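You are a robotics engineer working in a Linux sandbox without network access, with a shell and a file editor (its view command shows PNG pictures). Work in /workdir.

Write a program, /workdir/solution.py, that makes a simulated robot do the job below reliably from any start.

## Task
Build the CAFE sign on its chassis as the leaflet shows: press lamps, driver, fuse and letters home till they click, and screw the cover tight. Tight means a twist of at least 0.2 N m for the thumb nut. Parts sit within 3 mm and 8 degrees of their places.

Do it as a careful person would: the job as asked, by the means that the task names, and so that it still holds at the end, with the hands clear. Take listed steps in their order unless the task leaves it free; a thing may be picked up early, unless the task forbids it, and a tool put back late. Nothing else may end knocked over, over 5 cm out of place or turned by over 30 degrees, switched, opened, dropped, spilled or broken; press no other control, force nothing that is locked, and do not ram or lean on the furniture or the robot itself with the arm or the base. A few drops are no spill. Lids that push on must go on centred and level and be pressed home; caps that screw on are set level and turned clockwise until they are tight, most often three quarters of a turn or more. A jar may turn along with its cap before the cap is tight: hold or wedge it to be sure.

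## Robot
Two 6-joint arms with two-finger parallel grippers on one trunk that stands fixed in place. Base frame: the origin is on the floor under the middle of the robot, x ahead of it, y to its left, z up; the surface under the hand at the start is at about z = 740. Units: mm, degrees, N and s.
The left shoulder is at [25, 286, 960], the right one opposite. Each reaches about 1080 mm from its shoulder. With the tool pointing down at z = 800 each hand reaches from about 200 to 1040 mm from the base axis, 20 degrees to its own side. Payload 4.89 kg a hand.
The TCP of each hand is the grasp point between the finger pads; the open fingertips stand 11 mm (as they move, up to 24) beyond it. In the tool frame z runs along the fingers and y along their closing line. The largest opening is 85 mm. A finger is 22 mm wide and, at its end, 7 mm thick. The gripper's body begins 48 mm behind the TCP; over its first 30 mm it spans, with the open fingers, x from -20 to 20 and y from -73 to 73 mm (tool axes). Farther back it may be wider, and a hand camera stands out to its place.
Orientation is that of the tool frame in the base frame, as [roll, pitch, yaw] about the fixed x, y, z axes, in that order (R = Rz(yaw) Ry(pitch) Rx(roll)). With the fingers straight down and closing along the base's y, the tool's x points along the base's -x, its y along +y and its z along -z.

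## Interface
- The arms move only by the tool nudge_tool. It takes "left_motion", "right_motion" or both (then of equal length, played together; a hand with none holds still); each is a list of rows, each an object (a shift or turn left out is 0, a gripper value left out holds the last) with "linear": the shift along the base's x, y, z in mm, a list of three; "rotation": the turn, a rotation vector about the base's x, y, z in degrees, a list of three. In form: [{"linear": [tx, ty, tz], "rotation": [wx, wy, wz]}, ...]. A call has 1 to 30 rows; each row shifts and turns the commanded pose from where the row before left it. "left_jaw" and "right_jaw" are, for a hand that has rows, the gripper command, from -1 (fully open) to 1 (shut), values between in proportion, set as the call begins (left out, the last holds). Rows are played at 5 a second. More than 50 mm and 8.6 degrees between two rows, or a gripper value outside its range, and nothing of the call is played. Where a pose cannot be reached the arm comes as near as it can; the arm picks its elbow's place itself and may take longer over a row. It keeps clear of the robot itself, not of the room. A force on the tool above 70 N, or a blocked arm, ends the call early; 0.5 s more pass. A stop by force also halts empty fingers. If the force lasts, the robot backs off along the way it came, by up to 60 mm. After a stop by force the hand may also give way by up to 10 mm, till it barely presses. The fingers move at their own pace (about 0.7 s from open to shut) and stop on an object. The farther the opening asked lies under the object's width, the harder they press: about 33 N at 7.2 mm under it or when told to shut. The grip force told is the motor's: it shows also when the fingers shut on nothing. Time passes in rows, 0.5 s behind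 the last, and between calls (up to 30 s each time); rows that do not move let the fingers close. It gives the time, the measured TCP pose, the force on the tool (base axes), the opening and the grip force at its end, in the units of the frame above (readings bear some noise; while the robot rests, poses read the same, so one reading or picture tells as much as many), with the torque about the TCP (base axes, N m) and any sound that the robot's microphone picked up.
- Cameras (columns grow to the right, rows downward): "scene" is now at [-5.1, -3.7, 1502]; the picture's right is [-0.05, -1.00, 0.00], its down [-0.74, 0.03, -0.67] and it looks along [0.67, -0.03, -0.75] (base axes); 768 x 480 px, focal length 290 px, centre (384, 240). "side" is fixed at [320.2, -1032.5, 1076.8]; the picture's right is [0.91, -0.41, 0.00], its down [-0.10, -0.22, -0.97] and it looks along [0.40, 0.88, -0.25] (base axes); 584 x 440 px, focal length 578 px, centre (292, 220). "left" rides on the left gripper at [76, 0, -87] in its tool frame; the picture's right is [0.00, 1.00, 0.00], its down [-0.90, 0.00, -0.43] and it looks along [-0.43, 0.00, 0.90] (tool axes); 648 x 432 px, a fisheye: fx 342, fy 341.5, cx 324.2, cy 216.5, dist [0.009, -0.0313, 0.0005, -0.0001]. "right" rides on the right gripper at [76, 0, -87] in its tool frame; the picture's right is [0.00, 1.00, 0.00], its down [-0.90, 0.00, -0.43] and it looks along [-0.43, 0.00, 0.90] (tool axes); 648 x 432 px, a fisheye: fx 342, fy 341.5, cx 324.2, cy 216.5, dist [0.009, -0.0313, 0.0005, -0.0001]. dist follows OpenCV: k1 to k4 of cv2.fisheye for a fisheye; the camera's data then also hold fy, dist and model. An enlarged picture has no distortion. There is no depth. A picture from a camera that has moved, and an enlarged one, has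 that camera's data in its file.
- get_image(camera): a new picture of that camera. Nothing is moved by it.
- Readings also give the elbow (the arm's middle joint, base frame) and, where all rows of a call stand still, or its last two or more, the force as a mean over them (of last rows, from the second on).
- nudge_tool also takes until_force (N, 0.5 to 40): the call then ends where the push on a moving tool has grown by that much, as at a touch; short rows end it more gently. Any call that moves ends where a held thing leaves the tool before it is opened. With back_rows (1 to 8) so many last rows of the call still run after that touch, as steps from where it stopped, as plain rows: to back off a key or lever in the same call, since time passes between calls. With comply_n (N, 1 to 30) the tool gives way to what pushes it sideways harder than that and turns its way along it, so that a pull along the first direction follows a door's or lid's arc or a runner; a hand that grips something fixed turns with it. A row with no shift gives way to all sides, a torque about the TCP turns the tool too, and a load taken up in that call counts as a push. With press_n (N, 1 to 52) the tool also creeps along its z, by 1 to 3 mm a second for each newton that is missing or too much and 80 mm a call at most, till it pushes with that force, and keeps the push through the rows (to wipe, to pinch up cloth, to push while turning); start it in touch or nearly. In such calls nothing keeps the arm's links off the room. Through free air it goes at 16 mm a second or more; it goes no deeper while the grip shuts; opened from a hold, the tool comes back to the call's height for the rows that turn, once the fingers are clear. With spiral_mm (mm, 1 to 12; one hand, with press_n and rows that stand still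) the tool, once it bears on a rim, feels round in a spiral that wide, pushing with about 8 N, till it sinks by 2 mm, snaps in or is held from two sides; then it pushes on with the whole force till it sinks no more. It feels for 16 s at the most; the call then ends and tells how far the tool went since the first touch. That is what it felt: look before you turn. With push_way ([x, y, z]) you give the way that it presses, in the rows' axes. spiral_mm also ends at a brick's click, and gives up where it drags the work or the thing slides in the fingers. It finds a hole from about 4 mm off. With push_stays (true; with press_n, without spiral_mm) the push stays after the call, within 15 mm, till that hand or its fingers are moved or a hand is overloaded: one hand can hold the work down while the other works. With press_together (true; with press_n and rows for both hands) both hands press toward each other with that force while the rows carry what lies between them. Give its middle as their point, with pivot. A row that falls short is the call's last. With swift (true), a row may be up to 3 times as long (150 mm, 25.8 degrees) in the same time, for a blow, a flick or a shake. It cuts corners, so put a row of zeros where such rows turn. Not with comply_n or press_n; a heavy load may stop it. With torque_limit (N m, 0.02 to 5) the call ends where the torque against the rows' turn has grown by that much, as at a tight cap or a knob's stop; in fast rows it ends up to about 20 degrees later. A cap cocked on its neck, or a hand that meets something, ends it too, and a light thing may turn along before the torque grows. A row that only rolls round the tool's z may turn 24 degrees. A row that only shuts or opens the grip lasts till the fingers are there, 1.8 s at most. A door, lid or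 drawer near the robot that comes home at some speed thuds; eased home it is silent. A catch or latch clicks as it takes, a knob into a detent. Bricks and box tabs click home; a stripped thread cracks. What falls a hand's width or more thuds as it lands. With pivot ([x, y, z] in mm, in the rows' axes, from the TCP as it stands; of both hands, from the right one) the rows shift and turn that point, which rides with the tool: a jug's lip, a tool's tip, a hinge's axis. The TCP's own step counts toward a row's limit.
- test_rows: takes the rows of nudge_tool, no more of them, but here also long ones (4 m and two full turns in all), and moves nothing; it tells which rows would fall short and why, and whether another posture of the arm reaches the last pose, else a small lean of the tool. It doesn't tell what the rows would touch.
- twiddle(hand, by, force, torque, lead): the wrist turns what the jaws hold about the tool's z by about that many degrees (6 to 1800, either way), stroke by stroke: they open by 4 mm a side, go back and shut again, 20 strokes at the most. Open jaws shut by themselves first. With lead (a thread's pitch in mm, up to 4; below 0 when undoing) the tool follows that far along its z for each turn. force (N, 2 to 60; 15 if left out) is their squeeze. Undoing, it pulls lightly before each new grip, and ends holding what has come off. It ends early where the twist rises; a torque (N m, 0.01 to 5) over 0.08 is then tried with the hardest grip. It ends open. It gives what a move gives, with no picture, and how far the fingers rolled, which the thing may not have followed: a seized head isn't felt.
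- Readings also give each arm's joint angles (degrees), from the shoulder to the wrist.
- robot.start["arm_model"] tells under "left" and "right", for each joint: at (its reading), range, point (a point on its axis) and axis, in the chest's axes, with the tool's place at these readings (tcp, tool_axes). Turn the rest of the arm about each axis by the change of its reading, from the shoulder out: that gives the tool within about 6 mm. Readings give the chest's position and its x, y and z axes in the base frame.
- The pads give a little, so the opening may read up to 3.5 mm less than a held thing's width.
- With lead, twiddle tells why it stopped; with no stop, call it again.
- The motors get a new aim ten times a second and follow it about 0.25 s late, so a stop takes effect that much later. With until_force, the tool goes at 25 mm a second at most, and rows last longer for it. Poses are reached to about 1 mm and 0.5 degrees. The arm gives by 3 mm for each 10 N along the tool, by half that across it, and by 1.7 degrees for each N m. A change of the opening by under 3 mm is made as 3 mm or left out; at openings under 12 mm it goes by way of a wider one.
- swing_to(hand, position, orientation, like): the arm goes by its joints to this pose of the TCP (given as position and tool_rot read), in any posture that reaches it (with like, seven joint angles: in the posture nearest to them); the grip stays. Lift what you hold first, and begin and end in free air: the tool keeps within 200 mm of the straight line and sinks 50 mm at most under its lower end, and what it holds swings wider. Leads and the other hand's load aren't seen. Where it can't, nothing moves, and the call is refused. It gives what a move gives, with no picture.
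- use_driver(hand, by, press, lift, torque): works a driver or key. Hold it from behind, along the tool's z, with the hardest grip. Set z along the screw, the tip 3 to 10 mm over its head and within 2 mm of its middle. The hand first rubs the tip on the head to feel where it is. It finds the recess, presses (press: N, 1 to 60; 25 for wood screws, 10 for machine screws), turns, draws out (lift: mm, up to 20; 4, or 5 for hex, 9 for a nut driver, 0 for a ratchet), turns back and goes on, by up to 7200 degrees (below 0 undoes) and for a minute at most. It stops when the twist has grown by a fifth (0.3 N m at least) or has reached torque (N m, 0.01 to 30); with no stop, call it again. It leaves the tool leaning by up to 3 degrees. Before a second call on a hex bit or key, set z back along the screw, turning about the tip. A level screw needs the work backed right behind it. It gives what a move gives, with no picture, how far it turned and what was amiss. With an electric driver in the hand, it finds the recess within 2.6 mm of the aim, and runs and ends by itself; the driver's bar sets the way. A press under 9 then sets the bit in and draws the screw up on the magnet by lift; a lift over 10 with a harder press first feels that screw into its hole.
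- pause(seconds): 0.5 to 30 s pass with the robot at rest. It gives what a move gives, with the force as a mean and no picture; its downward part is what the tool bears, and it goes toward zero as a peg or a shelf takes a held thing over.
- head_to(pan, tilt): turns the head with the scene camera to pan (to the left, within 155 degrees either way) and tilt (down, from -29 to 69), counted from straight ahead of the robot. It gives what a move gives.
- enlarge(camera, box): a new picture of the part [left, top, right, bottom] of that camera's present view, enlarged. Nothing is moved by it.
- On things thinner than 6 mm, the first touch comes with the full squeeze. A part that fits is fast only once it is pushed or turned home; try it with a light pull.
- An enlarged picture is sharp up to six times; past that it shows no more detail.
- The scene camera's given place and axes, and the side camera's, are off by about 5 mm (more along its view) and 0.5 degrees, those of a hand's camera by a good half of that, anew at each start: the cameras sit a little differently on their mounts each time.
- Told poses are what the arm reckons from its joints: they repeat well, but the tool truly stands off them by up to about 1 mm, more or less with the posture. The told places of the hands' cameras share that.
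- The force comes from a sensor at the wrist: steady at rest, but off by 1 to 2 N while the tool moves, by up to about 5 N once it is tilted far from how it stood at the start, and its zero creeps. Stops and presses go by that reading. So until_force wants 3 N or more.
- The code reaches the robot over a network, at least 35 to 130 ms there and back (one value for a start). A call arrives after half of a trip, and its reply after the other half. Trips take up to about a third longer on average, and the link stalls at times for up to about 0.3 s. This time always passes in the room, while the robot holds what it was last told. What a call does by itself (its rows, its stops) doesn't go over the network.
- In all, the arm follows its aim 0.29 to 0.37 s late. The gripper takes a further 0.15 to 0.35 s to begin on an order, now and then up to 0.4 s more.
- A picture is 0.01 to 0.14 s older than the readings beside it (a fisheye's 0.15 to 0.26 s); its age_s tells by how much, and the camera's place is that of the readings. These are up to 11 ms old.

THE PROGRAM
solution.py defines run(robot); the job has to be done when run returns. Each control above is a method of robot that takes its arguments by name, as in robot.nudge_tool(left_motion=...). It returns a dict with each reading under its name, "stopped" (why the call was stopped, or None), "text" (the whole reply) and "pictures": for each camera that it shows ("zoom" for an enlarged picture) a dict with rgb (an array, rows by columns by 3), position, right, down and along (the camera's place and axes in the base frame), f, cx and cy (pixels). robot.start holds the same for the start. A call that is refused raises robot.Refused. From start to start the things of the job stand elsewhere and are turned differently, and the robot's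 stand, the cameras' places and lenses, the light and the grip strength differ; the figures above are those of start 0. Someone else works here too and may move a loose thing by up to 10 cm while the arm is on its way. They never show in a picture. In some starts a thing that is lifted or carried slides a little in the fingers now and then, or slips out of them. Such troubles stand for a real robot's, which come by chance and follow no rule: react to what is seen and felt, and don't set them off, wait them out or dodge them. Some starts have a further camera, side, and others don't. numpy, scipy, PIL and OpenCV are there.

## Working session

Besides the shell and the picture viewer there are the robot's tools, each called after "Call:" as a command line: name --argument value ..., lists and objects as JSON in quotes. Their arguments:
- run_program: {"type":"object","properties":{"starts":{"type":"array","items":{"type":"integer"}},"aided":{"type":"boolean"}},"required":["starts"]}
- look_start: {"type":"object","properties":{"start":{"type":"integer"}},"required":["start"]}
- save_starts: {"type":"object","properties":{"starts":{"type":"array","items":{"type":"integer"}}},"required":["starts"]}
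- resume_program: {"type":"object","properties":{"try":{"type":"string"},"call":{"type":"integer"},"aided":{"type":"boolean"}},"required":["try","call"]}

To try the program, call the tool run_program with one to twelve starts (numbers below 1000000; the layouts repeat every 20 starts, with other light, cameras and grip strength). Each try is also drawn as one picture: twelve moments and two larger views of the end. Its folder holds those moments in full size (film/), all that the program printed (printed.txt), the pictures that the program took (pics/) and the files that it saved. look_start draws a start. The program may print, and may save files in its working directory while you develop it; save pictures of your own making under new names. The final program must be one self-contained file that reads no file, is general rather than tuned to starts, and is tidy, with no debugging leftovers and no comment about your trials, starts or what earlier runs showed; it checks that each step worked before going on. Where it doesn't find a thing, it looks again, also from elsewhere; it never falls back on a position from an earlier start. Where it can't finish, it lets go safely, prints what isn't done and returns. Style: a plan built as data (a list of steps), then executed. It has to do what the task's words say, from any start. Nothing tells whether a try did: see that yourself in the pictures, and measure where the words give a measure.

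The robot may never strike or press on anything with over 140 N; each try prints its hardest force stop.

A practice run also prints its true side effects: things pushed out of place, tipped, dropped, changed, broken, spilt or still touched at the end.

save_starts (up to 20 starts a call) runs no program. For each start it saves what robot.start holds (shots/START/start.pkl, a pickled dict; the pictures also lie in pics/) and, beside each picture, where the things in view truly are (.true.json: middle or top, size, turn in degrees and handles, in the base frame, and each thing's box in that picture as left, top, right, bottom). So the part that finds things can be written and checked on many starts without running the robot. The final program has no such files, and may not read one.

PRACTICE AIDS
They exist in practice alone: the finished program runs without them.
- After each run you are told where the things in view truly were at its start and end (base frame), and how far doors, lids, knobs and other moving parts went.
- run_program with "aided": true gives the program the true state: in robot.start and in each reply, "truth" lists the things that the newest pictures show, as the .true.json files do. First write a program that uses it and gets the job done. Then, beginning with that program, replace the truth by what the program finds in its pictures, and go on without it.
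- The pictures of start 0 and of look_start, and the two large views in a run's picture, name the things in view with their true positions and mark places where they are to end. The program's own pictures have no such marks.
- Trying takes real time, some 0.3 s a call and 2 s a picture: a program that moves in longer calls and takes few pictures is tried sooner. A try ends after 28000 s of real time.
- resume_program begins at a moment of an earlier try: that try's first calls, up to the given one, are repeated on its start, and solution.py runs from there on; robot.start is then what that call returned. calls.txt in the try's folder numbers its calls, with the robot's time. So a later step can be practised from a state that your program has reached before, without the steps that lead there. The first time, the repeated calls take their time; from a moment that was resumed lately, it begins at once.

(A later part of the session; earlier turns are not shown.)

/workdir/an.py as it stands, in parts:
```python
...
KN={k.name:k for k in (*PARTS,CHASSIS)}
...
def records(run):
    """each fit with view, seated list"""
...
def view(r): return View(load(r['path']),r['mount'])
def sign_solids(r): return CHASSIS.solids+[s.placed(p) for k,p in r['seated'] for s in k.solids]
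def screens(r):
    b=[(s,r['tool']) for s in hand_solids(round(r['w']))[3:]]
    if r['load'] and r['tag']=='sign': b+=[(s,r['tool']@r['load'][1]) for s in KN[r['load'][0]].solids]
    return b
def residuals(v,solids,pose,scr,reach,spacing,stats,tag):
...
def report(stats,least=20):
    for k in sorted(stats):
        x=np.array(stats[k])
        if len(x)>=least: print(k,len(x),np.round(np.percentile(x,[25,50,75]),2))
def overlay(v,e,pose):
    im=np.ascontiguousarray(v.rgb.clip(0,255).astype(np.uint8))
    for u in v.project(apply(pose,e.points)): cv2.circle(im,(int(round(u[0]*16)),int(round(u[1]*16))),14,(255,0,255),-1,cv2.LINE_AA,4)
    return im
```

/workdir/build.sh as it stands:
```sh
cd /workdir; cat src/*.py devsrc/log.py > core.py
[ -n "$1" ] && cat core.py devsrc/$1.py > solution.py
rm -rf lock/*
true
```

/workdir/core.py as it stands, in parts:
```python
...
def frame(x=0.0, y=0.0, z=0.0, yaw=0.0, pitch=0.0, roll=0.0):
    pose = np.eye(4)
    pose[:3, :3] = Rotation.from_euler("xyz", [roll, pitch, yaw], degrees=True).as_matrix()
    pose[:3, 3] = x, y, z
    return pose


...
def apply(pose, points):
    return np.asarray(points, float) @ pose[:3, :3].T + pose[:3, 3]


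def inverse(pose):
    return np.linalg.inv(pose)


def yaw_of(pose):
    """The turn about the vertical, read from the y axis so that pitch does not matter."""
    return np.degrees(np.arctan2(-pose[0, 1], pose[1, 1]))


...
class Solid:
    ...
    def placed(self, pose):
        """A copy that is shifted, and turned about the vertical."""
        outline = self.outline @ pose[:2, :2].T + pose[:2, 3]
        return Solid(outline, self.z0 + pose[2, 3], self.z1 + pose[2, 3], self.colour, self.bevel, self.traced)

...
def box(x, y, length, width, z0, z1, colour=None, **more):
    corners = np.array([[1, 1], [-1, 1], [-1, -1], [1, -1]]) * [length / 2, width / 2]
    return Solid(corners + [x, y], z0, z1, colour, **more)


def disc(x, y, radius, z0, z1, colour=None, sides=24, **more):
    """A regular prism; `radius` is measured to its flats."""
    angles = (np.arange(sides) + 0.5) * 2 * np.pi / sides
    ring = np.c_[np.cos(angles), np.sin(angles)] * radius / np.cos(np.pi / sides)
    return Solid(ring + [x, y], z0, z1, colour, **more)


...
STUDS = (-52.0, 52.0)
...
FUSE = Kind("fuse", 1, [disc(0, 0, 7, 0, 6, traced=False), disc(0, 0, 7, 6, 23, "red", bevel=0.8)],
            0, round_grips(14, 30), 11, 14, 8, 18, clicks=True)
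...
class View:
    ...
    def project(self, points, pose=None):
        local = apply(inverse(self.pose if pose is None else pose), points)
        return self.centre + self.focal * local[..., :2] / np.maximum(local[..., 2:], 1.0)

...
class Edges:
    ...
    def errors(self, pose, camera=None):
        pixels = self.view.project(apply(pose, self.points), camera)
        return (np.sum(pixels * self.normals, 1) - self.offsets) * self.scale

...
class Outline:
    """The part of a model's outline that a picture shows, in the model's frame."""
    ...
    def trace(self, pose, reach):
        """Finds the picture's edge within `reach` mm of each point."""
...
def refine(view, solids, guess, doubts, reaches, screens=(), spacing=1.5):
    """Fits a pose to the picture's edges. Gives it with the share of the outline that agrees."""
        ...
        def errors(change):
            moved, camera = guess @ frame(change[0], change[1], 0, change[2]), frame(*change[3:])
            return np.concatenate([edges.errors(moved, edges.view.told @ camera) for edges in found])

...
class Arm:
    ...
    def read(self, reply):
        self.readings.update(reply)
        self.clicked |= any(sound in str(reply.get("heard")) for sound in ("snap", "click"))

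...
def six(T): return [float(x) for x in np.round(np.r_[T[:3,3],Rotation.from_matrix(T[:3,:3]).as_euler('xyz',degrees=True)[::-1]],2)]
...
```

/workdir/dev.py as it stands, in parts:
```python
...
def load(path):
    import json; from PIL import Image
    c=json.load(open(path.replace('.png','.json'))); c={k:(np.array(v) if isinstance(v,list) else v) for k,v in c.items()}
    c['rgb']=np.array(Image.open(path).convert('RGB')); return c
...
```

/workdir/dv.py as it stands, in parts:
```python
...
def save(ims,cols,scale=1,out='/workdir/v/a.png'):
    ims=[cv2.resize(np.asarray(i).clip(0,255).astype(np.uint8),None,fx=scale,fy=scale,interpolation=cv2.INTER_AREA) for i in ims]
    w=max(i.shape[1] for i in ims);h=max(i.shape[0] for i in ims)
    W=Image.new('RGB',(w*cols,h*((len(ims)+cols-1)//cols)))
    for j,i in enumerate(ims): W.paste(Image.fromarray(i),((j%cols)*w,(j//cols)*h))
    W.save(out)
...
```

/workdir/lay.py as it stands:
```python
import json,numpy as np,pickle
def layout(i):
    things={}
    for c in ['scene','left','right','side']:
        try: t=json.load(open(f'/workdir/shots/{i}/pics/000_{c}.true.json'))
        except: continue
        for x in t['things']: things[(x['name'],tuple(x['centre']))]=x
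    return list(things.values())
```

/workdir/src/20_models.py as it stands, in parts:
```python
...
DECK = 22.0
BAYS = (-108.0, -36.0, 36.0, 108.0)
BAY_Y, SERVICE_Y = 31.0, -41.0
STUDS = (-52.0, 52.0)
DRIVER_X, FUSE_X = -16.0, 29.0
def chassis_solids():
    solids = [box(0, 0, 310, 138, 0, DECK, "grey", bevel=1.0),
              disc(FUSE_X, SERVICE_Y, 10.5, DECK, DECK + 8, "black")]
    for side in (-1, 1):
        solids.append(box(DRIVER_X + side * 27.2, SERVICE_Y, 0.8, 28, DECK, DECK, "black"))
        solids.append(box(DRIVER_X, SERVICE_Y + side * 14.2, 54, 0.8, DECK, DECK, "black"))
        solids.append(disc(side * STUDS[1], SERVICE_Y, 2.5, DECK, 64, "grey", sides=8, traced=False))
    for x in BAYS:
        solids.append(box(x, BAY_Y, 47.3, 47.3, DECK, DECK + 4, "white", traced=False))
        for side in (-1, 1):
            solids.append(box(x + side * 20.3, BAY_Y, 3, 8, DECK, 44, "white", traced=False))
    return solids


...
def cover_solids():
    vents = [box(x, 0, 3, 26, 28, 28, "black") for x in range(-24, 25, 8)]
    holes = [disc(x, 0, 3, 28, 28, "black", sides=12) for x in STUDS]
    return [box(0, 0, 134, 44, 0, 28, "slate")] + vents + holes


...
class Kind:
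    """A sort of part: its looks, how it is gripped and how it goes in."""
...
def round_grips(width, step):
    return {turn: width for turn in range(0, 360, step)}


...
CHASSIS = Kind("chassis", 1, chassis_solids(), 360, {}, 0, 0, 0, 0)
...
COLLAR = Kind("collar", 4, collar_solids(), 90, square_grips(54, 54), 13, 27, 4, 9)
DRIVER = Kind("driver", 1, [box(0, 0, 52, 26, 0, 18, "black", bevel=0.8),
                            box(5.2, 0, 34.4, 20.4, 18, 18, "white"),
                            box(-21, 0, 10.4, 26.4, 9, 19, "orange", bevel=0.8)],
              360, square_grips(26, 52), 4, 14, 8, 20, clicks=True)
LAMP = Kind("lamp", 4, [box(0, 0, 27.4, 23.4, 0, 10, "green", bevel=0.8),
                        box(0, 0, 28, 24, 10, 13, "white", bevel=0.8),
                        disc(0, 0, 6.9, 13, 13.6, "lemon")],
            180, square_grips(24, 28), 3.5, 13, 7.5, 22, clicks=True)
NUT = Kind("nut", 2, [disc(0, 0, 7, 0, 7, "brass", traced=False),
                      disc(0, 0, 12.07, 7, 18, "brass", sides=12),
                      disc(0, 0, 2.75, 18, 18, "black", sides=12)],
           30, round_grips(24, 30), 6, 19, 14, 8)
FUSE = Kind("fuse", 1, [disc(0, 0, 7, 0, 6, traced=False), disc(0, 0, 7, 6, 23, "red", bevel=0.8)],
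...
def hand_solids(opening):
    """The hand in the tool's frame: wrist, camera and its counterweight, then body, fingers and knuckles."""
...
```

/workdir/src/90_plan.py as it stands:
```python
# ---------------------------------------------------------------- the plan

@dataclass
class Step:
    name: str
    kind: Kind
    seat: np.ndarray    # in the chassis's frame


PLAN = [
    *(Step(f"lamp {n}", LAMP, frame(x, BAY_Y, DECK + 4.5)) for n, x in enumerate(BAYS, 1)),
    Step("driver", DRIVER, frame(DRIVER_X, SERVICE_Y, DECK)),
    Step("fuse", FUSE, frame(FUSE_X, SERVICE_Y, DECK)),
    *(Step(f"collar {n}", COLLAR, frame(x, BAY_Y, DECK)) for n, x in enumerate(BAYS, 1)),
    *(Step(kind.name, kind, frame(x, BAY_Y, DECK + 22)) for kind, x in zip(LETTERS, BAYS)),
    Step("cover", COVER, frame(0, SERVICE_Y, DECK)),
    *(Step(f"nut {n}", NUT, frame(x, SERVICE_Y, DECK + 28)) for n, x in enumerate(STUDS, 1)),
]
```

```bash
cd /workdir; python3 - <<'E'
import re
p='src/20_models.py'; s=open(p).read()
s=s.replace('''[box(0, 0, 27.4, 23.4, 0, 10, "green", bevel=0.8),
                        box(0, 0, 28, 24, 10, 13, "white", bevel=0.8),''','''[box(0, 0, 27.4, 23.4, 0, 9, "green", bevel=0.8),
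                        box(0, 0, 28, 24, 9, 13, "white", bevel=0.8),''')
s=s.replace('''NUT = Kind("nut", 2, [disc(0, 0, 7, 0, 7, "brass", traced=False),
                      disc(0, 0, 12.07, 7, 18, "brass", sides=12),
                      disc(0, 0, 2.75, 18, 18, "black", sides=12)],
           30, round_grips(24, 30), 6, 19, 14, 8)''','''NUT = Kind("nut", 2, [disc(0, 0, 7, 0, 4, "brass", traced=False),
                      disc(0, 0, 12.55, 4, 14, "brass", sides=12),
                      disc(0, 0, 2.7, 14, 14, "black", sides=12)],
           30, round_grips(25, 30), 4, 19, 14, 8)''')
s=s.replace('disc(FUSE_X, SERVICE_Y, 10.5, DECK, DECK + 8, "black")','disc(FUSE_X, SERVICE_Y, 10.25, DECK, DECK + 8.5, "black")')
open(p,'w').write(s)
E
sh build.sh; cat > t13.py <<'E'
from an import *
D=pickle.load(open('parts.pkl','rb')); ims=[]
for r in D:
    if r['kind']==sys.argv[1] and not r['first'] and (r['free']==(sys.argv[2]=='free')):
        v=view(r); scr=[(s,r['tool']) for s in hand_solids(round(r['w'])+4)[3:]]+[(x,r['sign']) for x in CHASSIS.solids[1:] if x.z1>x.z0+5]
        k=KN[r['kind']]; S=k.solids
        if not r['free']:
            lp=r['load'][1]; axes=frame(yaw=yaw_of(inverse(lp))); S=[s.placed(inverse(axes)) for s in S]
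        p,q=refine(v,S,r['pose'],[2,2,.6,.6,.4,.2],(2,1,.6),scr,1.0)
        e=Outline(v,S,p,scr,1.0).trace(p,.6); ims.append(overlay(v,e,p))
        if len(ims)==int(sys.argv[3]): break
save(ims[::int(sys.argv[4])],3,.8)
E
python3 t13.py lamp held 18 3
```

```text
(no output)
```

View /workdir/v/a.png

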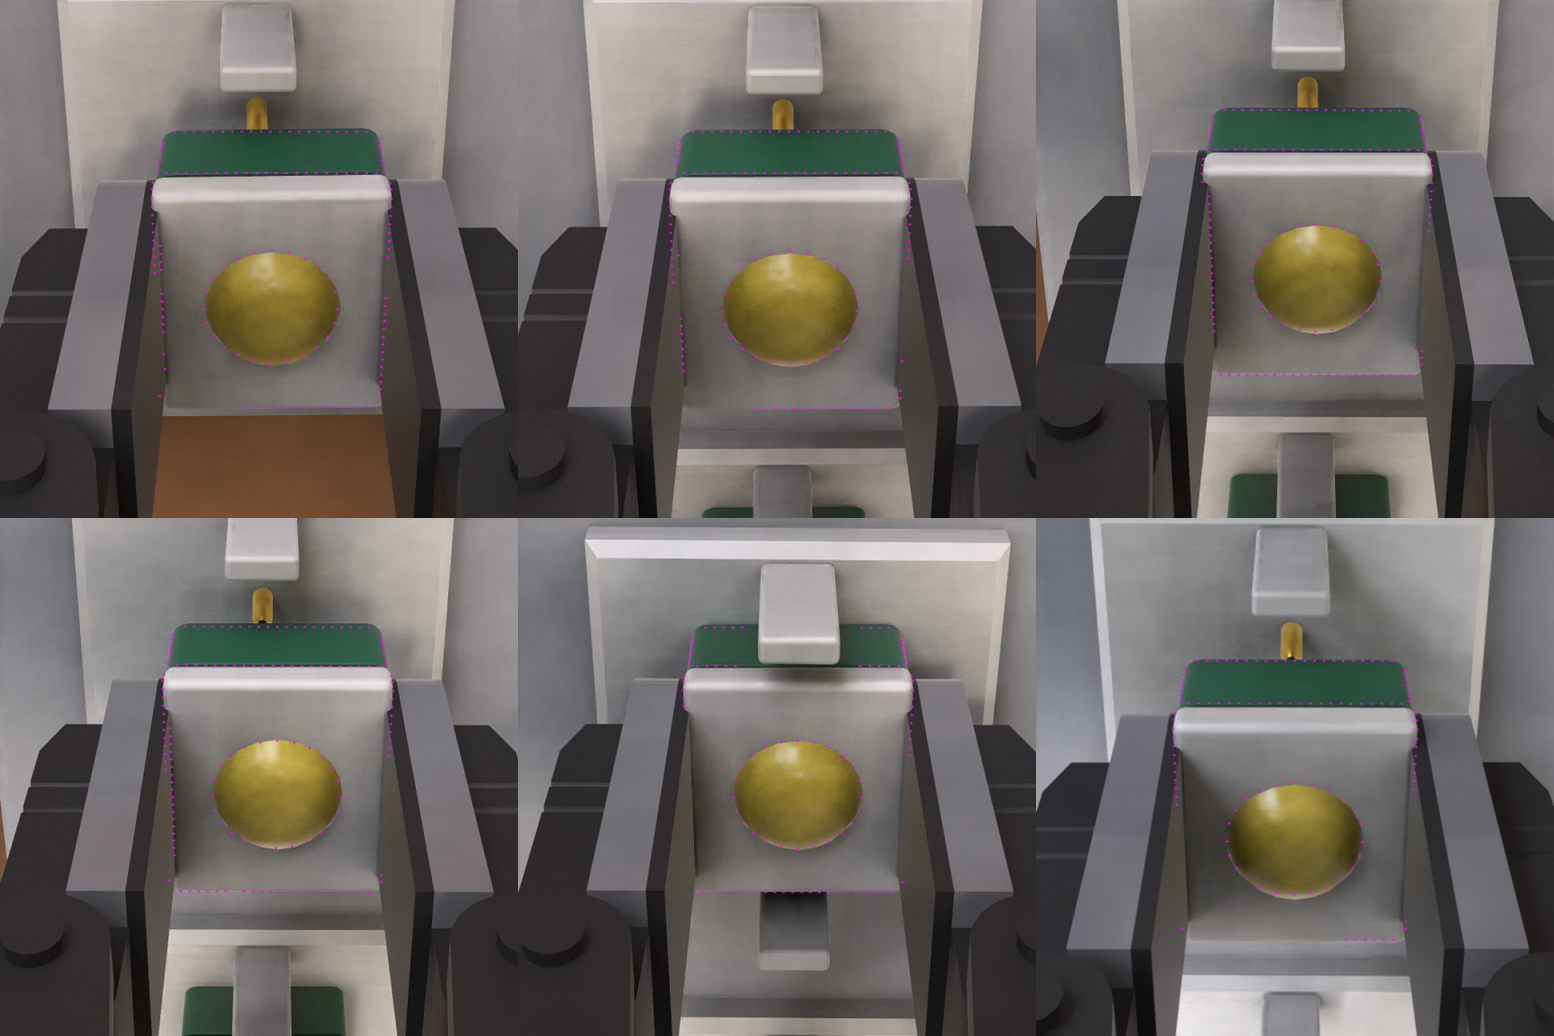

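```bash
cd /workdir; cat > t14.py <<'E'
# bias of held-part fits when the part is seated (tool axes), with the present models
from an import *
Q=collections.defaultdict(list); stats=collections.defaultdict(list)
runs=[a for a in sys.argv[1:] if a[0]=='0']; kinds=[a for a in sys.argv[1:] if a[0]!='0']
for run in runs:
    R=list(records(run))
    for i,r in enumerate(R):
        if not r['tag'].startswith('free') or r['tag']=='free nut': continue
        s,h=R[i-3],R[i-2]; k=KN[h['tag']]; nm=k.name.split()[0]
        if kinds and nm not in kinds: continue
        s['seated']=r['seated'][:-1]
        sign,q=refine(view(s),sign_solids(s),s['pose'],[4,4,1.2,1.5,.3,.3],(2.5,1.2,.8),screens(s),2.0)
        lp=h['load'][1]; axes=frame(yaw=yaw_of(inverse(lp))); S=[x.placed(inverse(axes)) for x in k.solids]
        scr=[(x,h['tool']) for x in hand_solids(k.grips[round(yaw_of(inverse(lp))/90)*90%360 if k is not FUSE else 0]+4)[3:]]+[(x,sign) for x in sign_solids(s)]
        v=view(h); p,q=refine(v,S,h['guess'],[2,2,.6,.6 if k.period else .001,.4,.2],(2,1,.6),scr,1.0)
        rel=inverse(sign)@p; d=rel[:3,3]-r['seat'][:3,3]; Q[nm].append([*d,*(inverse(h['tool'])[:3,:3]@sign[:3,:3]@d)[:2],q])
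        true=p.copy(); true[:3,3]=(sign@r['seat'])[:3,3]
        residuals(v,S,true,scr,2,1.0,stats,nm)
for k,x in Q.items(): print(k,len(x),'u v z toolx tooly q',np.round(np.mean(x,0),2),np.round(np.std(x,0),2))
if kinds: report(stats,12)
E
python3 t14.py 013_start101 013_start103 013_start105;  python3 t14.py 013_start101 013_start103 013_start105 lamp driver fuse
```

```text
lamp 12 u v z toolx tooly q [0.55 0.05 1.01 0.79 0.02 0.72] [1.36 0.21 0.31 1.26 0.2  0.07]
driver 3 u v z toolx tooly q [-0.04 -0.29 -0.64 -1.04  0.13  0.78] [1.1  0.06 0.31 0.35 0.27 0.03]
fuse 3 u v z toolx tooly q [ 0.04 -0.05 -0.63  0.19 -0.19  0.58] [0.31 0.22 0.37 0.25 0.14 0.01]
collar 12 u v z toolx tooly q [ 0.26 -0.19  0.05  0.08 -0.06  0.94] [0.35 0.18 0.35 0.43 0.26 0.03]
letter 12 u v z toolx tooly q [ 0.05 -0.02 -0.11 -0.21 -0.06  1.  ] [0.38 0.19 0.48 0.32 0.18 0.01]
cover 2 u v z toolx tooly q [-0.28  0.25 -0.24 -1.04 -0.15  0.88] [1.04 0.15 0.09 0.28 0.25 0.06]
lamp 12 u v z toolx tooly q [0.55 0.05 1.01 0.79 0.02 0.72] [1.36 0.21 0.31 1.26 0.2  0.07]
driver 3 u v z toolx tooly q [-0.04 -0.29 -0.64 -1.04  0.13  0.78] [1.1  0.06 0.31 0.35 0.27 0.03]
fuse 3 u v z toolx tooly q [ 0.04 -0.05 -0.63  0.19 -0.19  0.58] [0.31 0.22 0.37 0.25 0.14 0.01]
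('driver', 0, 'black', 'low', '-x') 61 [0.32 0.35 0.37]
('driver', 0, 'black', 'mid', '+y') 46 [0.06 0.22 0.85]
('driver', 0, 'black', 'mid', '-y') 48 [-0.14  0.34  0.85]
('driver', 0, 'black', 'top', '+x') 72 [0.35 0.52 0.65]
('driver', 0, 'black', 'top', '+y') 95 [-0.34  0.06  0.38]
('driver', 0, 'black', 'top', '-y') 150 [-0.49 -0.29 -0.06]
('driver', 1, 'white', 'flat', '+x') 60 [0.39 0.43 0.75]
('driver', 1, 'white', 'flat', '+y') 101 [-0.33  0.2   0.33]
('driver', 1, 'white', 'flat', '-x') 60 [-1.08 -0.39 -0.39]
('driver', 1, 'white', 'flat', '-y') 101 [-0.42 -0.33  0.16]
('driver', 2, 'orange', 'low', '-x') 14 [-0.28 -0.26 -0.23]
('driver', 2, 'orange', 'top', '+x') 66 [-0.38 -0.34  0.6 ]
('driver', 2, 'orange', 'top', '+y') 22 [-0.53  0.08  0.1 ]
('driver', 2, 'orange', 'top', '-y') 24 [-0.61 -0.54  0.03]
('fuse', 1, 'red', 'mid', 'r') 56 [0.09 0.26 0.52]
('fuse', 1, 'red', 'top', 'r') 36 [-0.37 -0.26 -0.19]
('lamp', 0, 'green', 'low', '-x') 95 [0.05 0.18 0.75]
('lamp', 0, 'green', 'mid', '+y') 76 [-0.11  0.04  0.24]
('lamp', 0, 'green', 'mid', '-y') 77 [-0.11 -0.01  0.18]
('lamp', 0, 'green', 'top', '+y') 20 [0.37 1.05 1.45]
('lamp', 0, 'green', 'top', '-y') 30 [0.19 0.23 1.23]
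('lamp', 1, 'white', 'low', '-x') 113 [-0.5  -0.35  0.18]
('lamp', 1, 'white', 'mid', '+y') 24 [-0.09  0.12  0.31]
('lamp', 1, 'white', 'mid', '-y') 24 [-0.11 -0.02  0.15]
('lamp', 1, 'white', 'top', '+x') 221 [0.   0.51 0.6 ]
('lamp', 1, 'white', 'top', '+y') 230 [-0.41 -0.04  0.42]
('lamp', 1, 'white', 'top', '-x') 55 [-0.48 -0.33  0.14]
('lamp', 1, 'white', 'top', '-y') 293 [-0.4  -0.05  0.6 ]
('lamp', 2, 'lemon', 'top', 'r') 145 [-0.06  0.12  0.46]
```

```bash
cd /workdir; sed -i 's/^if kinds: report/for k in kinds: print(np.round(Q[k],2))\nif kinds: report/' t14.py; python3 t14.py 013_start101 013_start103 013_start105 lamp | head -14; python3 t13.py driver held 12 2; cp v/a.png v/b.png; python3 t13.py nut held 12 2
```

```text
lamp 12 u v z toolx tooly q [0.55 0.05 1.01 0.79 0.02 0.72] [1.36 0.21 0.31 1.26 0.2  0.07]
[[-0.04  0.05  0.87 -0.04 -0.04  0.7 ]
 [ 0.7  -0.16  1.24  0.71  0.16  0.71]
 [ 0.14 -0.14  1.02  0.14  0.15  0.73]
 [ 1.31 -0.11  1.46  1.31  0.12  0.77]
 [-0.95 -0.07  0.98  0.97 -0.06  0.75]
 [ 0.11  0.28  0.59 -0.11  0.28  0.58]
 [ 0.24  0.04  1.21  0.26 -0.03  0.76]
 [ 4.6  -0.32  1.48  4.68  0.26  0.83]
 [-0.54  0.25  0.35  0.54  0.24  0.56]
 [ 0.23  0.36  1.01  0.23 -0.35  0.74]
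 [-0.22  0.19  0.85 -0.23 -0.18  0.73]
 [ 1.02  0.26  1.12  1.03 -0.26  0.76]]
('lamp', 0, 'green', 'low', '-x') 95 [0.05 0.18 0.75]
```

View /workdir/v/b.png

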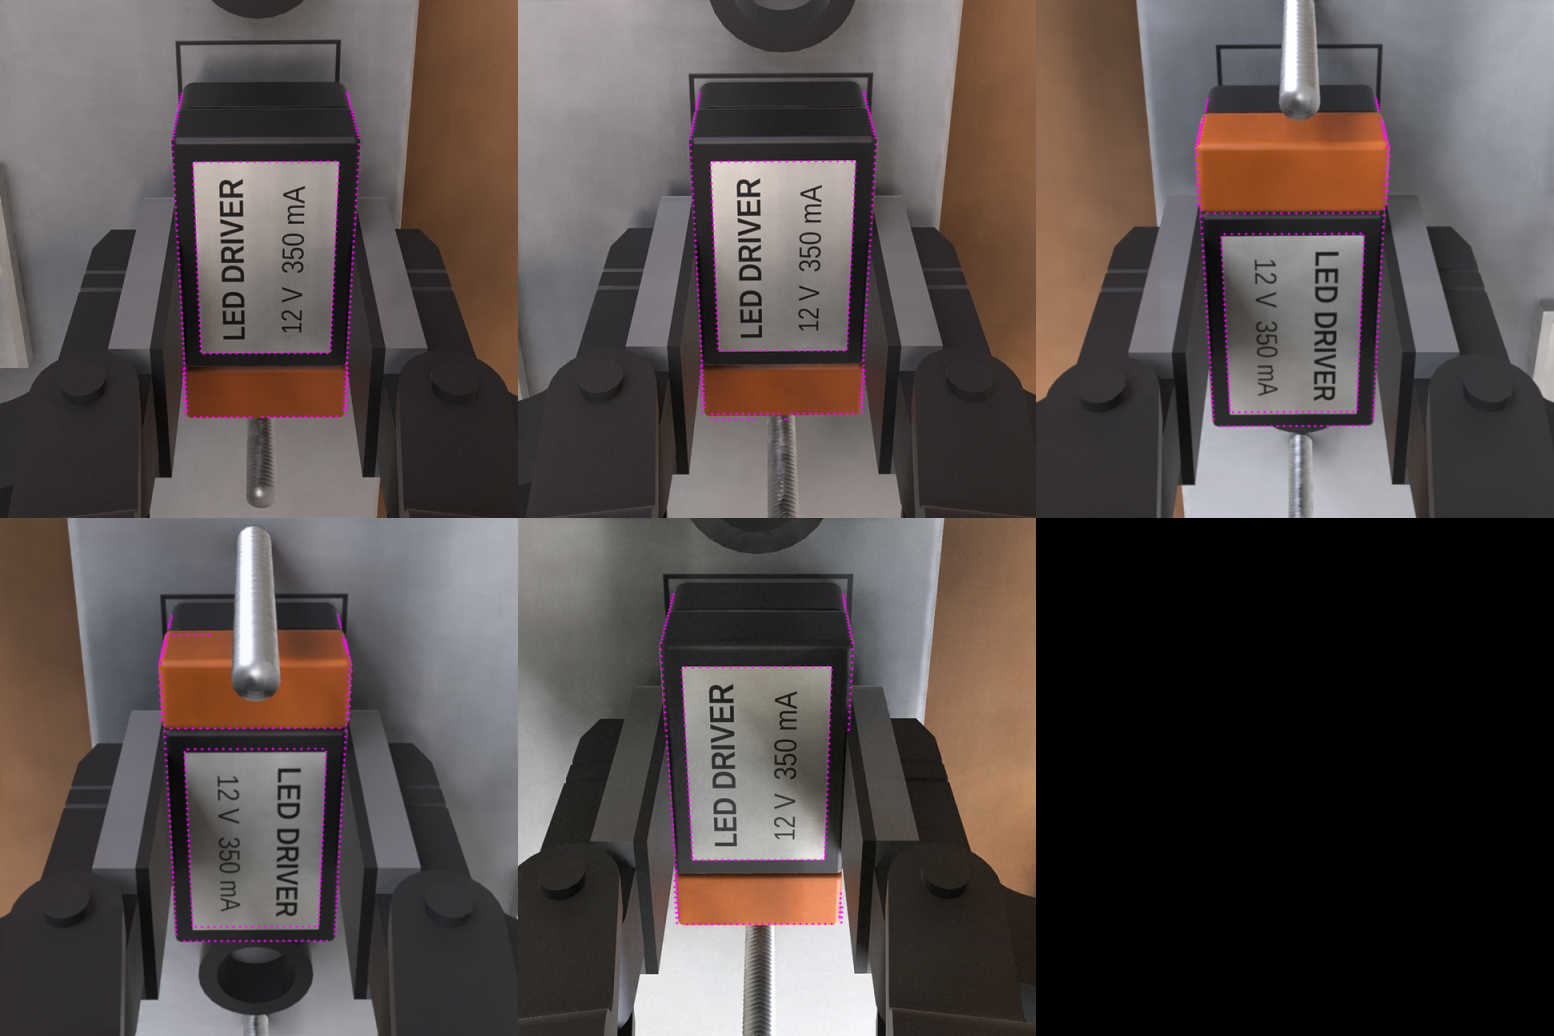

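```bash
cd /workdir; python3 - <<'E'
from lay import layout
for t in layout(1): print(t['name'],t['centre'],t.get('size'))
E
cat > t15.py <<'E'
# fit model dimensions on seated views
from an import *
from scipy.optimize import least_squares
def views(runs,name):
    out=[]
    for run in runs:
        R=list(records(run))
        for i,r in enumerate(R):
            if r['tag']!='free '+name: continue
            for s,h in ((R[i-3],R[i-2]),(R[i-1],r)):
                s['seated']=r['seated'][:-1]
                sign,q=refine(view(s),sign_solids(s),s['pose'],[4,4,1.2,1.5,.3,.3],(2.5,1.2,.8),screens(s)+[(x,s['pose']@r['seat']) for x in KN[name].solids],2.0)
                out.append((view(h),sign@r['seat'],[(x,h['tool']) for x in hand_solids(round(h['w'])+4)[3:]]+[(x,sign) for x in sign_solids(s) if x.z1>x.z0+5]))
    return out
def fit(V,make,p0,prior=1.0):
    p0=np.array(p0,float); p=p0.copy(); n=len(p); off=np.zeros((len(V),3))
    for it in range(3):
        E=[]
        for (v,pose,scr),o in zip(V,off):
            S=make(p); P=pose@frame(*o); e=Outline(v,S,P,scr,1.0).trace(P,1.2)
            # derivative of points by nearest point on the changed outline
            J=[]
            for j in range(n):
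                q=p.copy(); q[j]+=.2; O=Outline(v,make(q),P,[],0.1)
                px=v.project(apply(P,O.points)); px0=v.project(apply(P,e.points))
                from scipy.spatial import cKDTree
                d,i=cKDTree(O.points).query(e.points); J.append(np.where(d<.5,np.sum((px[i]-px0)*e.normals,1)*e.scale,0)/.2)
            E.append((e,np.array(J).T))
        def res(x):
            dp=x[:n]; o=x[n:].reshape(-1,3)
            return np.r_[np.concatenate([(e.errors(pose@frame(*oo))+J@dp)/.5 for (e,J),(v,pose,scr),oo in zip(E,V,o)]),(p+dp-p0)/prior,o.ravel()/.15]
        x=least_squares(res,np.r_[np.zeros(n),off.ravel()],loss='soft_l1',f_scale=.4).x; p=p+x[:n]; off=x[n:].reshape(-1,3)
    print(np.round(p,2)); print(np.round(off,2).tolist())
runs=sys.argv[2:]; name=sys.argv[1]; V=views(runs,name)
if name=='driver': fit(V,lambda p:[box(0,0,p[0],p[1],0,p[2],'black',bevel=.8),box(p[3],0,p[4],p[5],p[2]+p[10],p[2]+p[10],'white'),box(p[6],0,p[7],p[8],9,p[9],'orange',bevel=.8)],[52,26,18,5.2,34.4,20.4,-21,10.4,26.4,19,0])
if name=='cover': fit(V,lambda p:[box(0,0,p[0],p[1],0,p[2],'slate',bevel=.3)]+[box(x,0,p[3],p[4],p[2]+p[6],p[2]+p[6],'black') for x in range(-24,25,8)]+[disc(x,0,p[5],p[2],p[2],'black',sides=12) for x in STUDS],[134,44,28,3,26,3,0])
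if name=='lamp': fit(V,lambda p:[box(0,0,p[0],p[1],p[8],p[2],'green',bevel=.8),box(0,0,p[3],p[4],p[2],p[5],'white',bevel=.8),disc(0,0,p[6],p[5],p[7],'lemon')],[27.4,23.4,9.6,28,24,13.6,6.9,14.2,.6])
E
for k in driver cover lamp; do python3 t15.py $k 013_start101 013_start103 013_start105; done
```

```text
sign chassis [824.0, -50.0, 772.0] [310.0, 138.0, 64.0]
driver cover [675.0, 303.0, 754.0] [134.0, 44.0, 28.0]
letter collar [771.0, 258.0, 754.0] [54.0, 54.0, 28.0]
letter collar [921.0, 170.0, 754.0] [54.0, 54.0, 28.0]
letter collar [767.0, 424.0, 754.0] [54.0, 54.0, 28.0]
letter collar [904.0, 284.0, 754.0] [54.0, 54.0, 28.0]
lamp module [766.0, 181.0, 748.0] [28.0, 24.0, 16.0]
letter face [890.0, -415.0, 750.0] [54.0, 54.0, 20.0]
lamp module [584.0, 47.0, 748.0] [28.0, 24.0, 16.0]
letter face [663.0, -462.0, 750.0] [54.0, 54.0, 20.0]
lamp module [650.0, -87.0, 748.0] [28.0, 24.0, 16.0]
letter face [611.0, -195.0, 750.0] [54.0, 54.0, 20.0]
lamp module [590.0, -125.0, 748.0] [28.0, 24.0, 16.0]
letter face [778.0, -296.0, 750.0] [54.0, 54.0, 20.0]
lamp driver [676.0, -356.0, 749.0] [52.0, 26.0, 19.0]
fuse cartridge [597.0, -364.0, 751.0] [14.0, 14.0, 23.0]
[ 53.03  26.02  17.84   5.55  34.15  20.09 -20.54  11.19  26.02  18.37   0.96]
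[[-0.15, -0.3, 0.16], [0.1, -0.35, 1.36], [0.12, -0.51, -0.09], [-0.02, -0.4, -0.53], [-0.06, -0.44, 0.16], [0.04, -0.35, -0.03]]
[133.96  43.99  27.79   3.22  26.08   1.97   0.12]
[[-1.31, 0.45, 0.05], [-0.81, 0.11, -0.21], [-0.67, -0.15, 0.05], [-0.14, 0.14, -0.74]]
[27.   23.68 10.31 29.04 24.04 12.94  6.86 13.87 -1.36]
[[0.46, -0.0, -0.0], [0.42, 0.31, 0.18], [0.08, 0.16, -0.01], [0.03, 0.39, 0.4], [0.34, -0.0, 0.01], [-0.17, 0.08, -0.04], [-0.42, -0.01, -0.06], [0.02, 0.14, 0.08], [0.16, 0.08, -0.29], [0.18, 0.13, 0.0], [0.34, 0.35, -0.02], [-0.01, 0.36, -0.0], [0.4, -0.03, 0.02], [-0.39, -0.07, -0.17], [0.02, 0.49, -0.0], [-1.34, 0.15, -0.71], [-0.16, 0.12, -0.24], [-0.13, 0.15, -0.0], [0.23, -0.41, 0.07], [0.03, -0.61, 0.04], [0.49, -0.18, 0.08], [0.03, -0.38, 0.03], [-0.31, -0.26, -0.04], [-0.17, -0.5, 0.02]]
```

```bash
cd /workdir; python3 - <<'E'
p='src/20_models.py'; s=open(p).read()
s=s.replace('''box(5.2, 0, 34.4, 20.4, 18, 18, "white"),
                            box(-21, 0, 10.4, 26.4, 9, 19, "orange", bevel=0.8)]''','''box(5.4, 0, 34.2, 20.1, 18.5, 18.5, "white"),
                            box(-20.8, 0, 10.6, 26.1, 9, 18.6, "orange", bevel=0.8)]''')
s=s.replace('BAY_Y, SERVICE_Y = 31.0, -41.0','BAY_Y, SERVICE_Y = 30.9, -41.2')
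s=s.replace('disc(0, 0, 6.9, 13, 13.6, "lemon")','disc(0, 0, 6.9, 13, 13.9, "lemon")')
s=s.replace('holes = [disc(x, 0, 3, 28','holes = [disc(x, 0, 2.7, 28')
open(p,'w').write(s)
p='src/90_plan.py'; s=open(p).read()
s=s.replace('DECK + 4.5','DECK + 5').replace('frame(FUSE_X, SERVICE_Y, DECK))','frame(FUSE_X, SERVICE_Y, DECK - 0.5))')
open(p,'w').write(s)
E
sh build.sh; python3 t14.py 013_start101 013_start103 013_start105; cat > t16.py <<'E'
from an import *
D=pickle.load(open('parts.pkl','rb'))
for kind in sys.argv[1:]:
  out=[]
  for r in D:
    if r['kind']==kind and not r['free']:
        v=view(r); k=KN[kind]; lp=r['load'][1]; axes=frame(yaw=yaw_of(inverse(lp))); S=[s.placed(inverse(axes)) for s in k.solids]
        scr=[(s,r['tool']) for s in hand_solids(round(r['w'])+4)[3:]]+[(x,r['sign']) for x in CHASSIS.solids]
        if r['first']: g=inverse(r['tool'])@r['guess']
        G=r['tool']@g; spin=.6 if k.period else .001; re=(4,2,1) if r['first'] else (2,1,.6)
        p,q=refine(v,S,G,[2,2,.6,spin,.4,.2],re,scr,1.0); p2,q2=refine(v,S,G,[5,2,4,spin,6,.3],(8,5,3,*re),scr,1.0)
        a=six(inverse(G)@p); b=six(inverse(G)@p2)
        if r['first']: g=inverse(r['tool'])@p
        out.append(f"{'F' if r['first'] else ''}{q:.2f}/{q2:.2f} x{a[0]:.1f} z{a[2]:.1f}|x{b[0]:.1f} z{b[2]:.1f} p{b[4]:.1f}")
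  print(kind,' ; '.join(out))
E
python3 t16.py lamp nut fuse driver
```

```text
lamp 12 u v z toolx tooly q [ 0.56  0.12  0.55  0.81 -0.02  0.73] [1.39 0.2  0.34 1.28 0.23 0.07]
driver 3 u v z toolx tooly q [ 0.07 -0.11 -0.25 -0.64  0.1   0.86] [0.72 0.08 0.21 0.33 0.1  0.04]
fuse 3 u v z toolx tooly q [ 0.11  0.16 -0.08  0.15 -0.21  0.57] [0.28 0.18 0.27 0.26 0.11 0.01]
collar 12 u v z toolx tooly q [ 0.27 -0.15  0.18  0.08 -0.05  0.94] [0.36 0.17 0.36 0.44 0.22 0.03]
letter 12 u v z toolx tooly q [ 0.04 -0.01 -0.08 -0.2  -0.04  1.  ] [0.38 0.16 0.46 0.32 0.17 0.01]
cover 2 u v z toolx tooly q [-0.27  0.37 -0.29 -1.03 -0.15  0.88] [1.03 0.15 0.09 0.28 0.36 0.06]
lamp F0.71/0.71 x1.1 z0.0|x1.2 z-0.3 p1.3 ; 0.65/0.68 x-0.1 z0.4|x-0.8 z1.1 p1.8 ; 0.65/0.69 x-0.0 z0.3|x-0.8 z1.1 p1.3 ; 0.69/0.68 x-0.0 z0.2|x-0.3 z0.6 p-0.0 ; F0.52/0.69 x1.1 z-0.1|x1.2 z-1.5 p4.3 ; 0.49/0.59 x0.1 z0.3|x-0.7 z0.9 p3.0 ; 0.58/0.64 x0.0 z0.2|x-0.9 z1.0 p2.8 ; 0.61/0.65 x0.4 z0.3|x-0.1 z1.1 p0.3 ; F0.69/0.70 x0.1 z-0.1|x0.1 z-1.3 p3.6 ; 0.72/0.82 x0.1 z0.3|x-0.8 z1.2 p1.2 ; 0.58/0.64 x0.2 z0.2|x-0.8 z1.1 p2.9 ; 0.75/0.74 x0.2 z0.1|x-0.1 z0.4 p0.1 ; F0.68/0.68 x0.3 z-0.1|x0.3 z-1.0 p2.6 ; 0.65/0.72 x-0.6 z0.2|x-1.1 z0.9 p0.6 ; 0.69/0.75 x-0.4 z0.2|x-0.9 z0.8 p0.5 ; 0.71/0.76 x-0.1 z0.2|x-0.6 z0.8 p0.5 ; 0.75/0.74 x-0.1 z0.3|x-0.3 z0.6 p-0.1 ; F0.69/0.69 x-1.4 z-0.2|x-1.4 z-1.0 p2.1 ; 0.65/0.72 x-0.0 z0.3|x-0.5 z0.8 p0.2 ; 0.75/0.77 x0.3 z0.2|x0.1 z0.8 p-0.4 ; F0.65/0.69 x-0.6 z-0.1|x-0.8 z-0.9 p2.5 ; 0.53/0.60 x0.0 z0.1|x-0.7 z0.3 p2.0 ; 0.61/0.60 x-0.1 z0.1|x-0.1 z0.2 p-0.2 ; F0.66/0.67 x-1.2 z-0.2|x-1.2 z-0.7 p1.5 ; 0.78/0.84 x-0.1 z0.2|x-0.3 z0.5 p0.2 ; 0.74/0.73 x0.3 z0.1|x0.3 z0.2 p-0.4 ; F0.64/0.67 x-0.1 z-0.1|x0.1 z-1.0 p1.9 ; 0.84/0.83 x-0.0 z0.3|x-0.6 z0.9 p1.6 ; 0.79/0.83 x0.1 z0.4|x-0.7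 z1.3 p1.6 ; 0.69/0.68 x0.3 z0.2|x-0.1 z1.0 p-0.2 ; 0.66/0.70 x0.4 z0.1|x0.4 z1.2 p-2.7 ; 0.64/0.70 x0.2 z0.1|x0.4 z0.9 p-2.7 ; 0.65/0.68 x0.4 z0.1|x0.2 z1.6 p-2.5 ; F0.65/0.62 x-2.0 z-0.2|x-2.1 z-0.9 p1.7 ; 0.73/0.86 x-0.1 z0.3|x-0.5 z0.8 p0.1 ; 0.69/0.65 x-0.1 z0.2|x-0.4 z0.7 p0.3 ; 0.69/0.70 x-0.0 z0.1|x-0.2 z0.9 p-0.9 ; 0.61/0.83 x0.4 z0.2|x0.5 z1.2 p-2.6 ; F0.50/0.55 x-1.3 z-0.2|x-0.8 z-1.7 p1.6 ; 0.50/0.55 x-0.0 z0.1|x-0.4 z-0.2 p3.4 ; 0.58/0.60 x0.4 z0.2|x0.1 z0.7 p0.5 ; F0.66/0.69 x-1.1 z0.1|x-1.9 z1.2 p0.3 ; 0.68/0.79 x-0.6 z0.3|x-1.1 z1.0 p0.5 ; 0.73/0.73 x-0.4 z0.3|x-0.6 z0.7 p-0.2 ; F0.76/0.75 x0.2 z0.1|x-0.5 z0.1 p2.8 ; 0.70/0.82 x-0.4 z0.5|x-1.1 z1.4 p0.2 ; 0.74/0.75 x-0.4 z0.4|x-0.5 z0.6 p-0.7 ; F0.77/0.77 x-1.0 z-0.1|x-1.6 z0.5 p1.2 ; 0.76/0.82 x-0.0 z0.4|x-0.9 z1.5 p1.3 ; 0.77/0.79 x0.4 z0.2|x0.3 z0.7 p-0.5
nut F0.78/0.79 x2.0 z0.1|x2.3 z-0.1 p-0.4 ; 0.82/0.81 x0.0 z0.3|x-0.5 z1.1 p-0.5 ; F0.71/0.73 x0.4 z-0.1|x0.8 z-0.5 p-0.5 ; 0.80/0.80 x-0.1 z0.4|x-0.3 z0.8 p-0.3 ; F0.78/0.80 x1.8 z0.0|x2.4 z-0.6 p-1.0 ; 0.83/0.85 x-0.3 z-0.1|x0.1 z-0.5 p-0.9 ; 0.80/0.81 x0.0 z-0.0|x0.1 z-0.1 p-0.3 ; 0.79/0.79 x0.1 z-0.1|x0.3 z-0.4 p-0.2 ; F0.75/0.78 x1.4 z-0.0|x2.1 z-0.8 p-1.1 ; 0.77/0.76 x0.2 z-0.1|x0.5 z-0.3 p-0.4 ; 0.79/0.80 x0.3 z-0.0|x0.4 z-0.1 p-0.2 ; 0.79/0.79 x0.2 z-0.1|x0.5 z-0.4 p-0.0
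fuse F0.76/0.81 x-1.3 z-0.2|x-0.5 z-1.6 p0.1 ; 0.95/0.97 x0.4 z0.1|x-0.3 z1.1 p0.7 ; 0.95/0.97 x0.8 z0.1|x-0.1 z1.2 p1.2 ; 0.49/0.88 x0.7 z0.2|x-1.7 z3.5 p-0.1 ; F0.71/0.74 x-0.4 z-0.0|x-0.4 z0.2 p-0.7 ; 0.89/0.92 x-0.8 z0.0|x-1.1 z0.7 p-0.8 ; 0.56/0.93 x-0.1 z0.1|x-2.7 z3.4 p-0.8 ; F0.80/0.81 x-0.2 z-0.1|x0.4 z-0.6 p-1.6 ; 0.67/0.67 x-0.1 z0.1|x-1.1 z2.1 p-1.9 ; 0.59/0.93 x-0.1 z-0.0|x-3.6 z4.4 p-0.4
driver F0.86/0.88 x-0.3 z0.3|x-0.7 z0.7 p0.2 ; 0.82/0.83 x-0.1 z0.4|x-0.3 z0.6 p0.3 ; 0.87/0.89 x-0.2 z1.1|x-0.5 z1.5 p0.4 ; 0.80/0.80 x0.2 z0.4|x-0.2 z0.8 p0.3 ; F0.83/0.82 x-0.9 z0.5|x-1.2 z0.9 p-0.4 ; 0.90/0.90 x0.2 z-0.3|x0.5 z-0.7 p-0.4 ; 0.89/0.89 x0.0 z0.2|x0.1 z0.2 p-0.4 ; 0.88/0.88 x0.1 z0.3|x0.1 z0.3 p-0.4 ; 0.88/0.88 x0.4 z0.2|x0.5 z0.2 p-0.3 ; F0.80/0.83 x1.0 z0.8|x0.1 z1.8 p0.2 ; 0.85/0.84 x-0.2 z0.3|x-0.5 z0.6 p0.2 ; 0.90/0.88 x-0.7 z0.0|x-0.6 z-0.1 p-0.4
```

```bash
cd /workdir; python3 - <<'E'
p='src/20_models.py'; s=open(p).read()
s=s.replace('box(0, 0, 27.4, 23.4, 0, 9, "green"','box(0, 0, 27.5, 23.6, 0, 9, "green"').replace('box(0, 0, 28, 24, 9, 13, "white"','box(0, 0, 28.1, 24.1, 9, 13, "white"').replace('disc(0, 0, 6.9, 13, 13.9','disc(0, 0, 7, 13, 14.2')
s=s.replace('''box(0, 0, 52, 26, 0, 18, "black", bevel=0.8),
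                            box(5.4, 0, 34.2, 20.1, 18.5, 18.5, "white"),
                            box(-20.8, 0, 10.6, 26.1, 9, 18.6''','''box(0, 0, 52, 25.9, 0, 18.4, "black", bevel=0.8),
                            box(5.4, 0, 34.2, 20.1, 18.8, 18.8, "white"),
                            box(-20.8, 0, 10.6, 26, 9, 18.9''')
open(p,'w').write(s)
E
sh build.sh; python3 t14.py 013_start101 013_start103 013_start105 lamp driver | head -20; python3 t16.py lamp driver
```

```text
lamp 12 u v z toolx tooly q [ 0.54  0.09  0.46  0.8  -0.01  0.69] [1.46 0.22 0.44 1.35 0.23 0.06]
driver 3 u v z toolx tooly q [ 0.2  -0.11 -0.3  -0.37  0.09  0.9 ] [0.46 0.08 0.25 0.34 0.11 0.01]
[[-0.23  0.14  0.1  -0.23 -0.13  0.68]
 [ 0.87 -0.16  0.97  0.88  0.15  0.66]
 [ 0.03 -0.13  0.4   0.02  0.13  0.7 ]
 [ 1.4  -0.08  0.96  1.4   0.09  0.77]
 [-1.2  -0.08  0.6   1.21 -0.07  0.7 ]
 [ 0.29  0.23  0.02 -0.29  0.23  0.6 ]
 [ 0.42  0.19  0.85  0.43 -0.19  0.7 ]
 [ 4.78 -0.27  1.08  4.83  0.22  0.59]
 [-0.6   0.36 -0.44  0.6   0.36  0.63]
 [ 0.07  0.46  0.33  0.07 -0.46  0.72]
 [-0.44  0.21  0.13 -0.44 -0.21  0.7 ]
 [ 1.07  0.24  0.51  1.07 -0.25  0.81]]
[[-0.11 -0.23 -0.12 -0.11  0.23  0.89]
 [ 0.84 -0.03 -0.65 -0.85 -0.04  0.9 ]
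 [-0.14 -0.08 -0.13 -0.14  0.08  0.91]]
('driver', 0, 'black', 'low', '-x') 61 [0.33 0.37 0.39]
('driver', 0, 'black', 'mid', '+y') 46 [0.02 0.43 0.95]
('driver', 0, 'black', 'mid', '-x') 13 [-0.11 -0.09 -0.05]
lamp F0.67/0.64 x1.1 z-0.1|x1.6 z-1.2 p2.0 ; 0.61/0.62 x0.1 z0.1|x-0.4 z0.1 p2.9 ; 0.68/0.63 x0.1 z0.1|x-0.4 z0.2 p2.1 ; 0.65/0.65 x0.2 z0.0|x0.3 z-0.1 p-0.3 ; F0.44/0.71 x1.2 z-0.2|x1.6 z-2.3 p4.6 ; 0.46/0.62 x0.3 z0.1|x-0.2 z-0.2 p4.1 ; 0.54/0.67 x0.1 z0.1|x-0.3 z-0.5 p4.0 ; 0.62/0.52 x0.6 z0.1|x0.3 z0.2 p1.1 ; F0.68/0.70 x0.2 z-0.2|x0.6 z-2.1 p4.0 ; 0.65/0.67 x0.2 z0.0|x-0.1 z0.4 p0.9 ; 0.57/0.64 x0.2 z0.2|x-0.4 z0.1 p3.9 ; 0.68/0.68 x0.3 z-0.1|x0.4 z-0.2 p0.1 ; F0.68/0.72 x0.4 z-0.2|x0.8 z-1.9 p2.9 ; 0.61/0.61 x-0.4 z0.1|x-0.6 z0.3 p0.3 ; 0.64/0.63 x-0.2 z0.0|x-0.4 z0.2 p0.3 ; 0.65/0.68 x0.1 z0.1|x-0.1 z0.3 p0.3 ; 0.69/0.69 x0.1 z0.1|x0.1 z0.1 p-0.1 ; F0.59/0.67 x-1.4 z-0.1|x-1.2 z-1.5 p2.5 ; 0.63/0.63 x0.1 z0.1|x0.1 z0.1 p0.0 ; 0.68/0.70 x0.4 z-0.0|x0.2 z0.2 p0.5 ; F0.58/0.68 x-0.6 z-0.1|x-0.5 z-1.5 p2.9 ; 0.54/0.64 x0.1 z-0.0|x-0.6 z-0.6 p3.6 ; 0.59/0.61 x0.1 z-0.1|x0.3 z-0.4 p-0.3 ; F0.53/0.55 x-1.2 z-0.2|x-1.0 z-1.1 p1.7 ; 0.69/0.70 x0.0 z-0.0|x-0.1 z0.1 p0.2 ; 0.66/0.67 x0.3 z0.1|x0.2 z0.1 p-0.1 ; F0.50/0.52 x-0.0 z-0.1|x0.5 z-1.9 p2.3 ; 0.72/0.57 x0.1 z0.1|x-0.3 z0.2 p2.0 ; 0.67/0.66 x0.2 z0.1|x-0.5 z0.8 p2.2 ; 0.68/0.61 x0.4 z-0.0|x0.2 z0.3 p0.3 ; 0.67/0.64 x0.6 z-0.1|x0.8 z0.3 p-2.0 ; 0.65/0.58 x0.4 z-0.2|x1.0 z-0.3 p-1.8 ; 0.65/0.60 x0.5 z0.1|x0.6 z0.8 p-1.8 ; F0.51/0.52 x-2.0 z-0.2|x-1.7 z-1.7 p2.1 ; 0.56/0.61 x0.0 z0.1|x-0.1 z0.3 p0.0 ; 0.70/0.61 x-0.0 z0.1|x-0.3 z0.4 p0.7 ; 0.67/0.68 x0.1 z-0.1|x0.1 z-0.1 p-0.2 ; 0.60/0.50 x0.5 z-0.0|x0.4 z0.3 p-0.5 ; F0.44/0.53 x-1.3 z-0.2|x-0.5 z-2.4 p1.9 ; 0.45/0.61 x0.1 z-0.1|x-0.1 z-0.9 p3.7 ; 0.63/0.54 x0.3 z0.0|x0.1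 z0.0 p1.5 ; F0.62/0.66 x-1.0 z0.1|x-1.4 z0.6 p0.2 ; 0.66/0.67 x-0.4 z0.1|x-0.7 z0.5 p0.4 ; 0.71/0.71 x-0.2 z0.1|x-0.2 z0.1 p-0.3 ; F0.74/0.77 x0.2 z-0.1|x-0.1 z-0.6 p3.0 ; 0.69/0.67 x-0.2 z0.4|x-0.7 z1.0 p-0.0 ; 0.70/0.70 x-0.2 z0.2|x-0.1 z0.1 p-0.8 ; F0.74/0.73 x-0.9 z-0.2|x-1.4 z0.1 p1.3 ; 0.69/0.68 x0.0 z0.2|x-0.6 z0.7 p2.2 ; 0.82/0.71 x0.5 z0.0|x0.3 z0.1 p0.6
driver F0.91/0.96 x-0.5 z0.3|x-0.8 z0.7 p0.0 ; 0.96/0.89 x-0.2 z0.3|x-0.4 z0.5 p0.5 ; 0.91/0.90 x-0.2 z1.0|x-0.5 z1.3 p0.5 ; 0.89/0.89 x-0.0 z0.5|x-0.3 z0.7 p0.5 ; F0.90/0.95 x-1.1 z0.4|x-1.6 z0.8 p-0.1 ; 0.94/0.94 x0.2 z-0.3|x0.5 z-0.6 p-0.3 ; 0.93/0.93 x0.0 z0.2|x0.1 z0.2 p-0.3 ; 0.93/0.93 x0.1 z0.3|x0.1 z0.4 p-0.3 ; 0.91/0.91 x0.4 z0.2|x0.3 z0.3 p-0.1 ; F0.88/0.93 x0.8 z0.7|x0.2 z1.4 p0.1 ; 0.92/0.96 x-0.3 z0.3|x-0.6 z0.6 p0.3 ; 0.91/0.90 x-0.8 z0.0|x-0.8 z0.0 p-0.1
```

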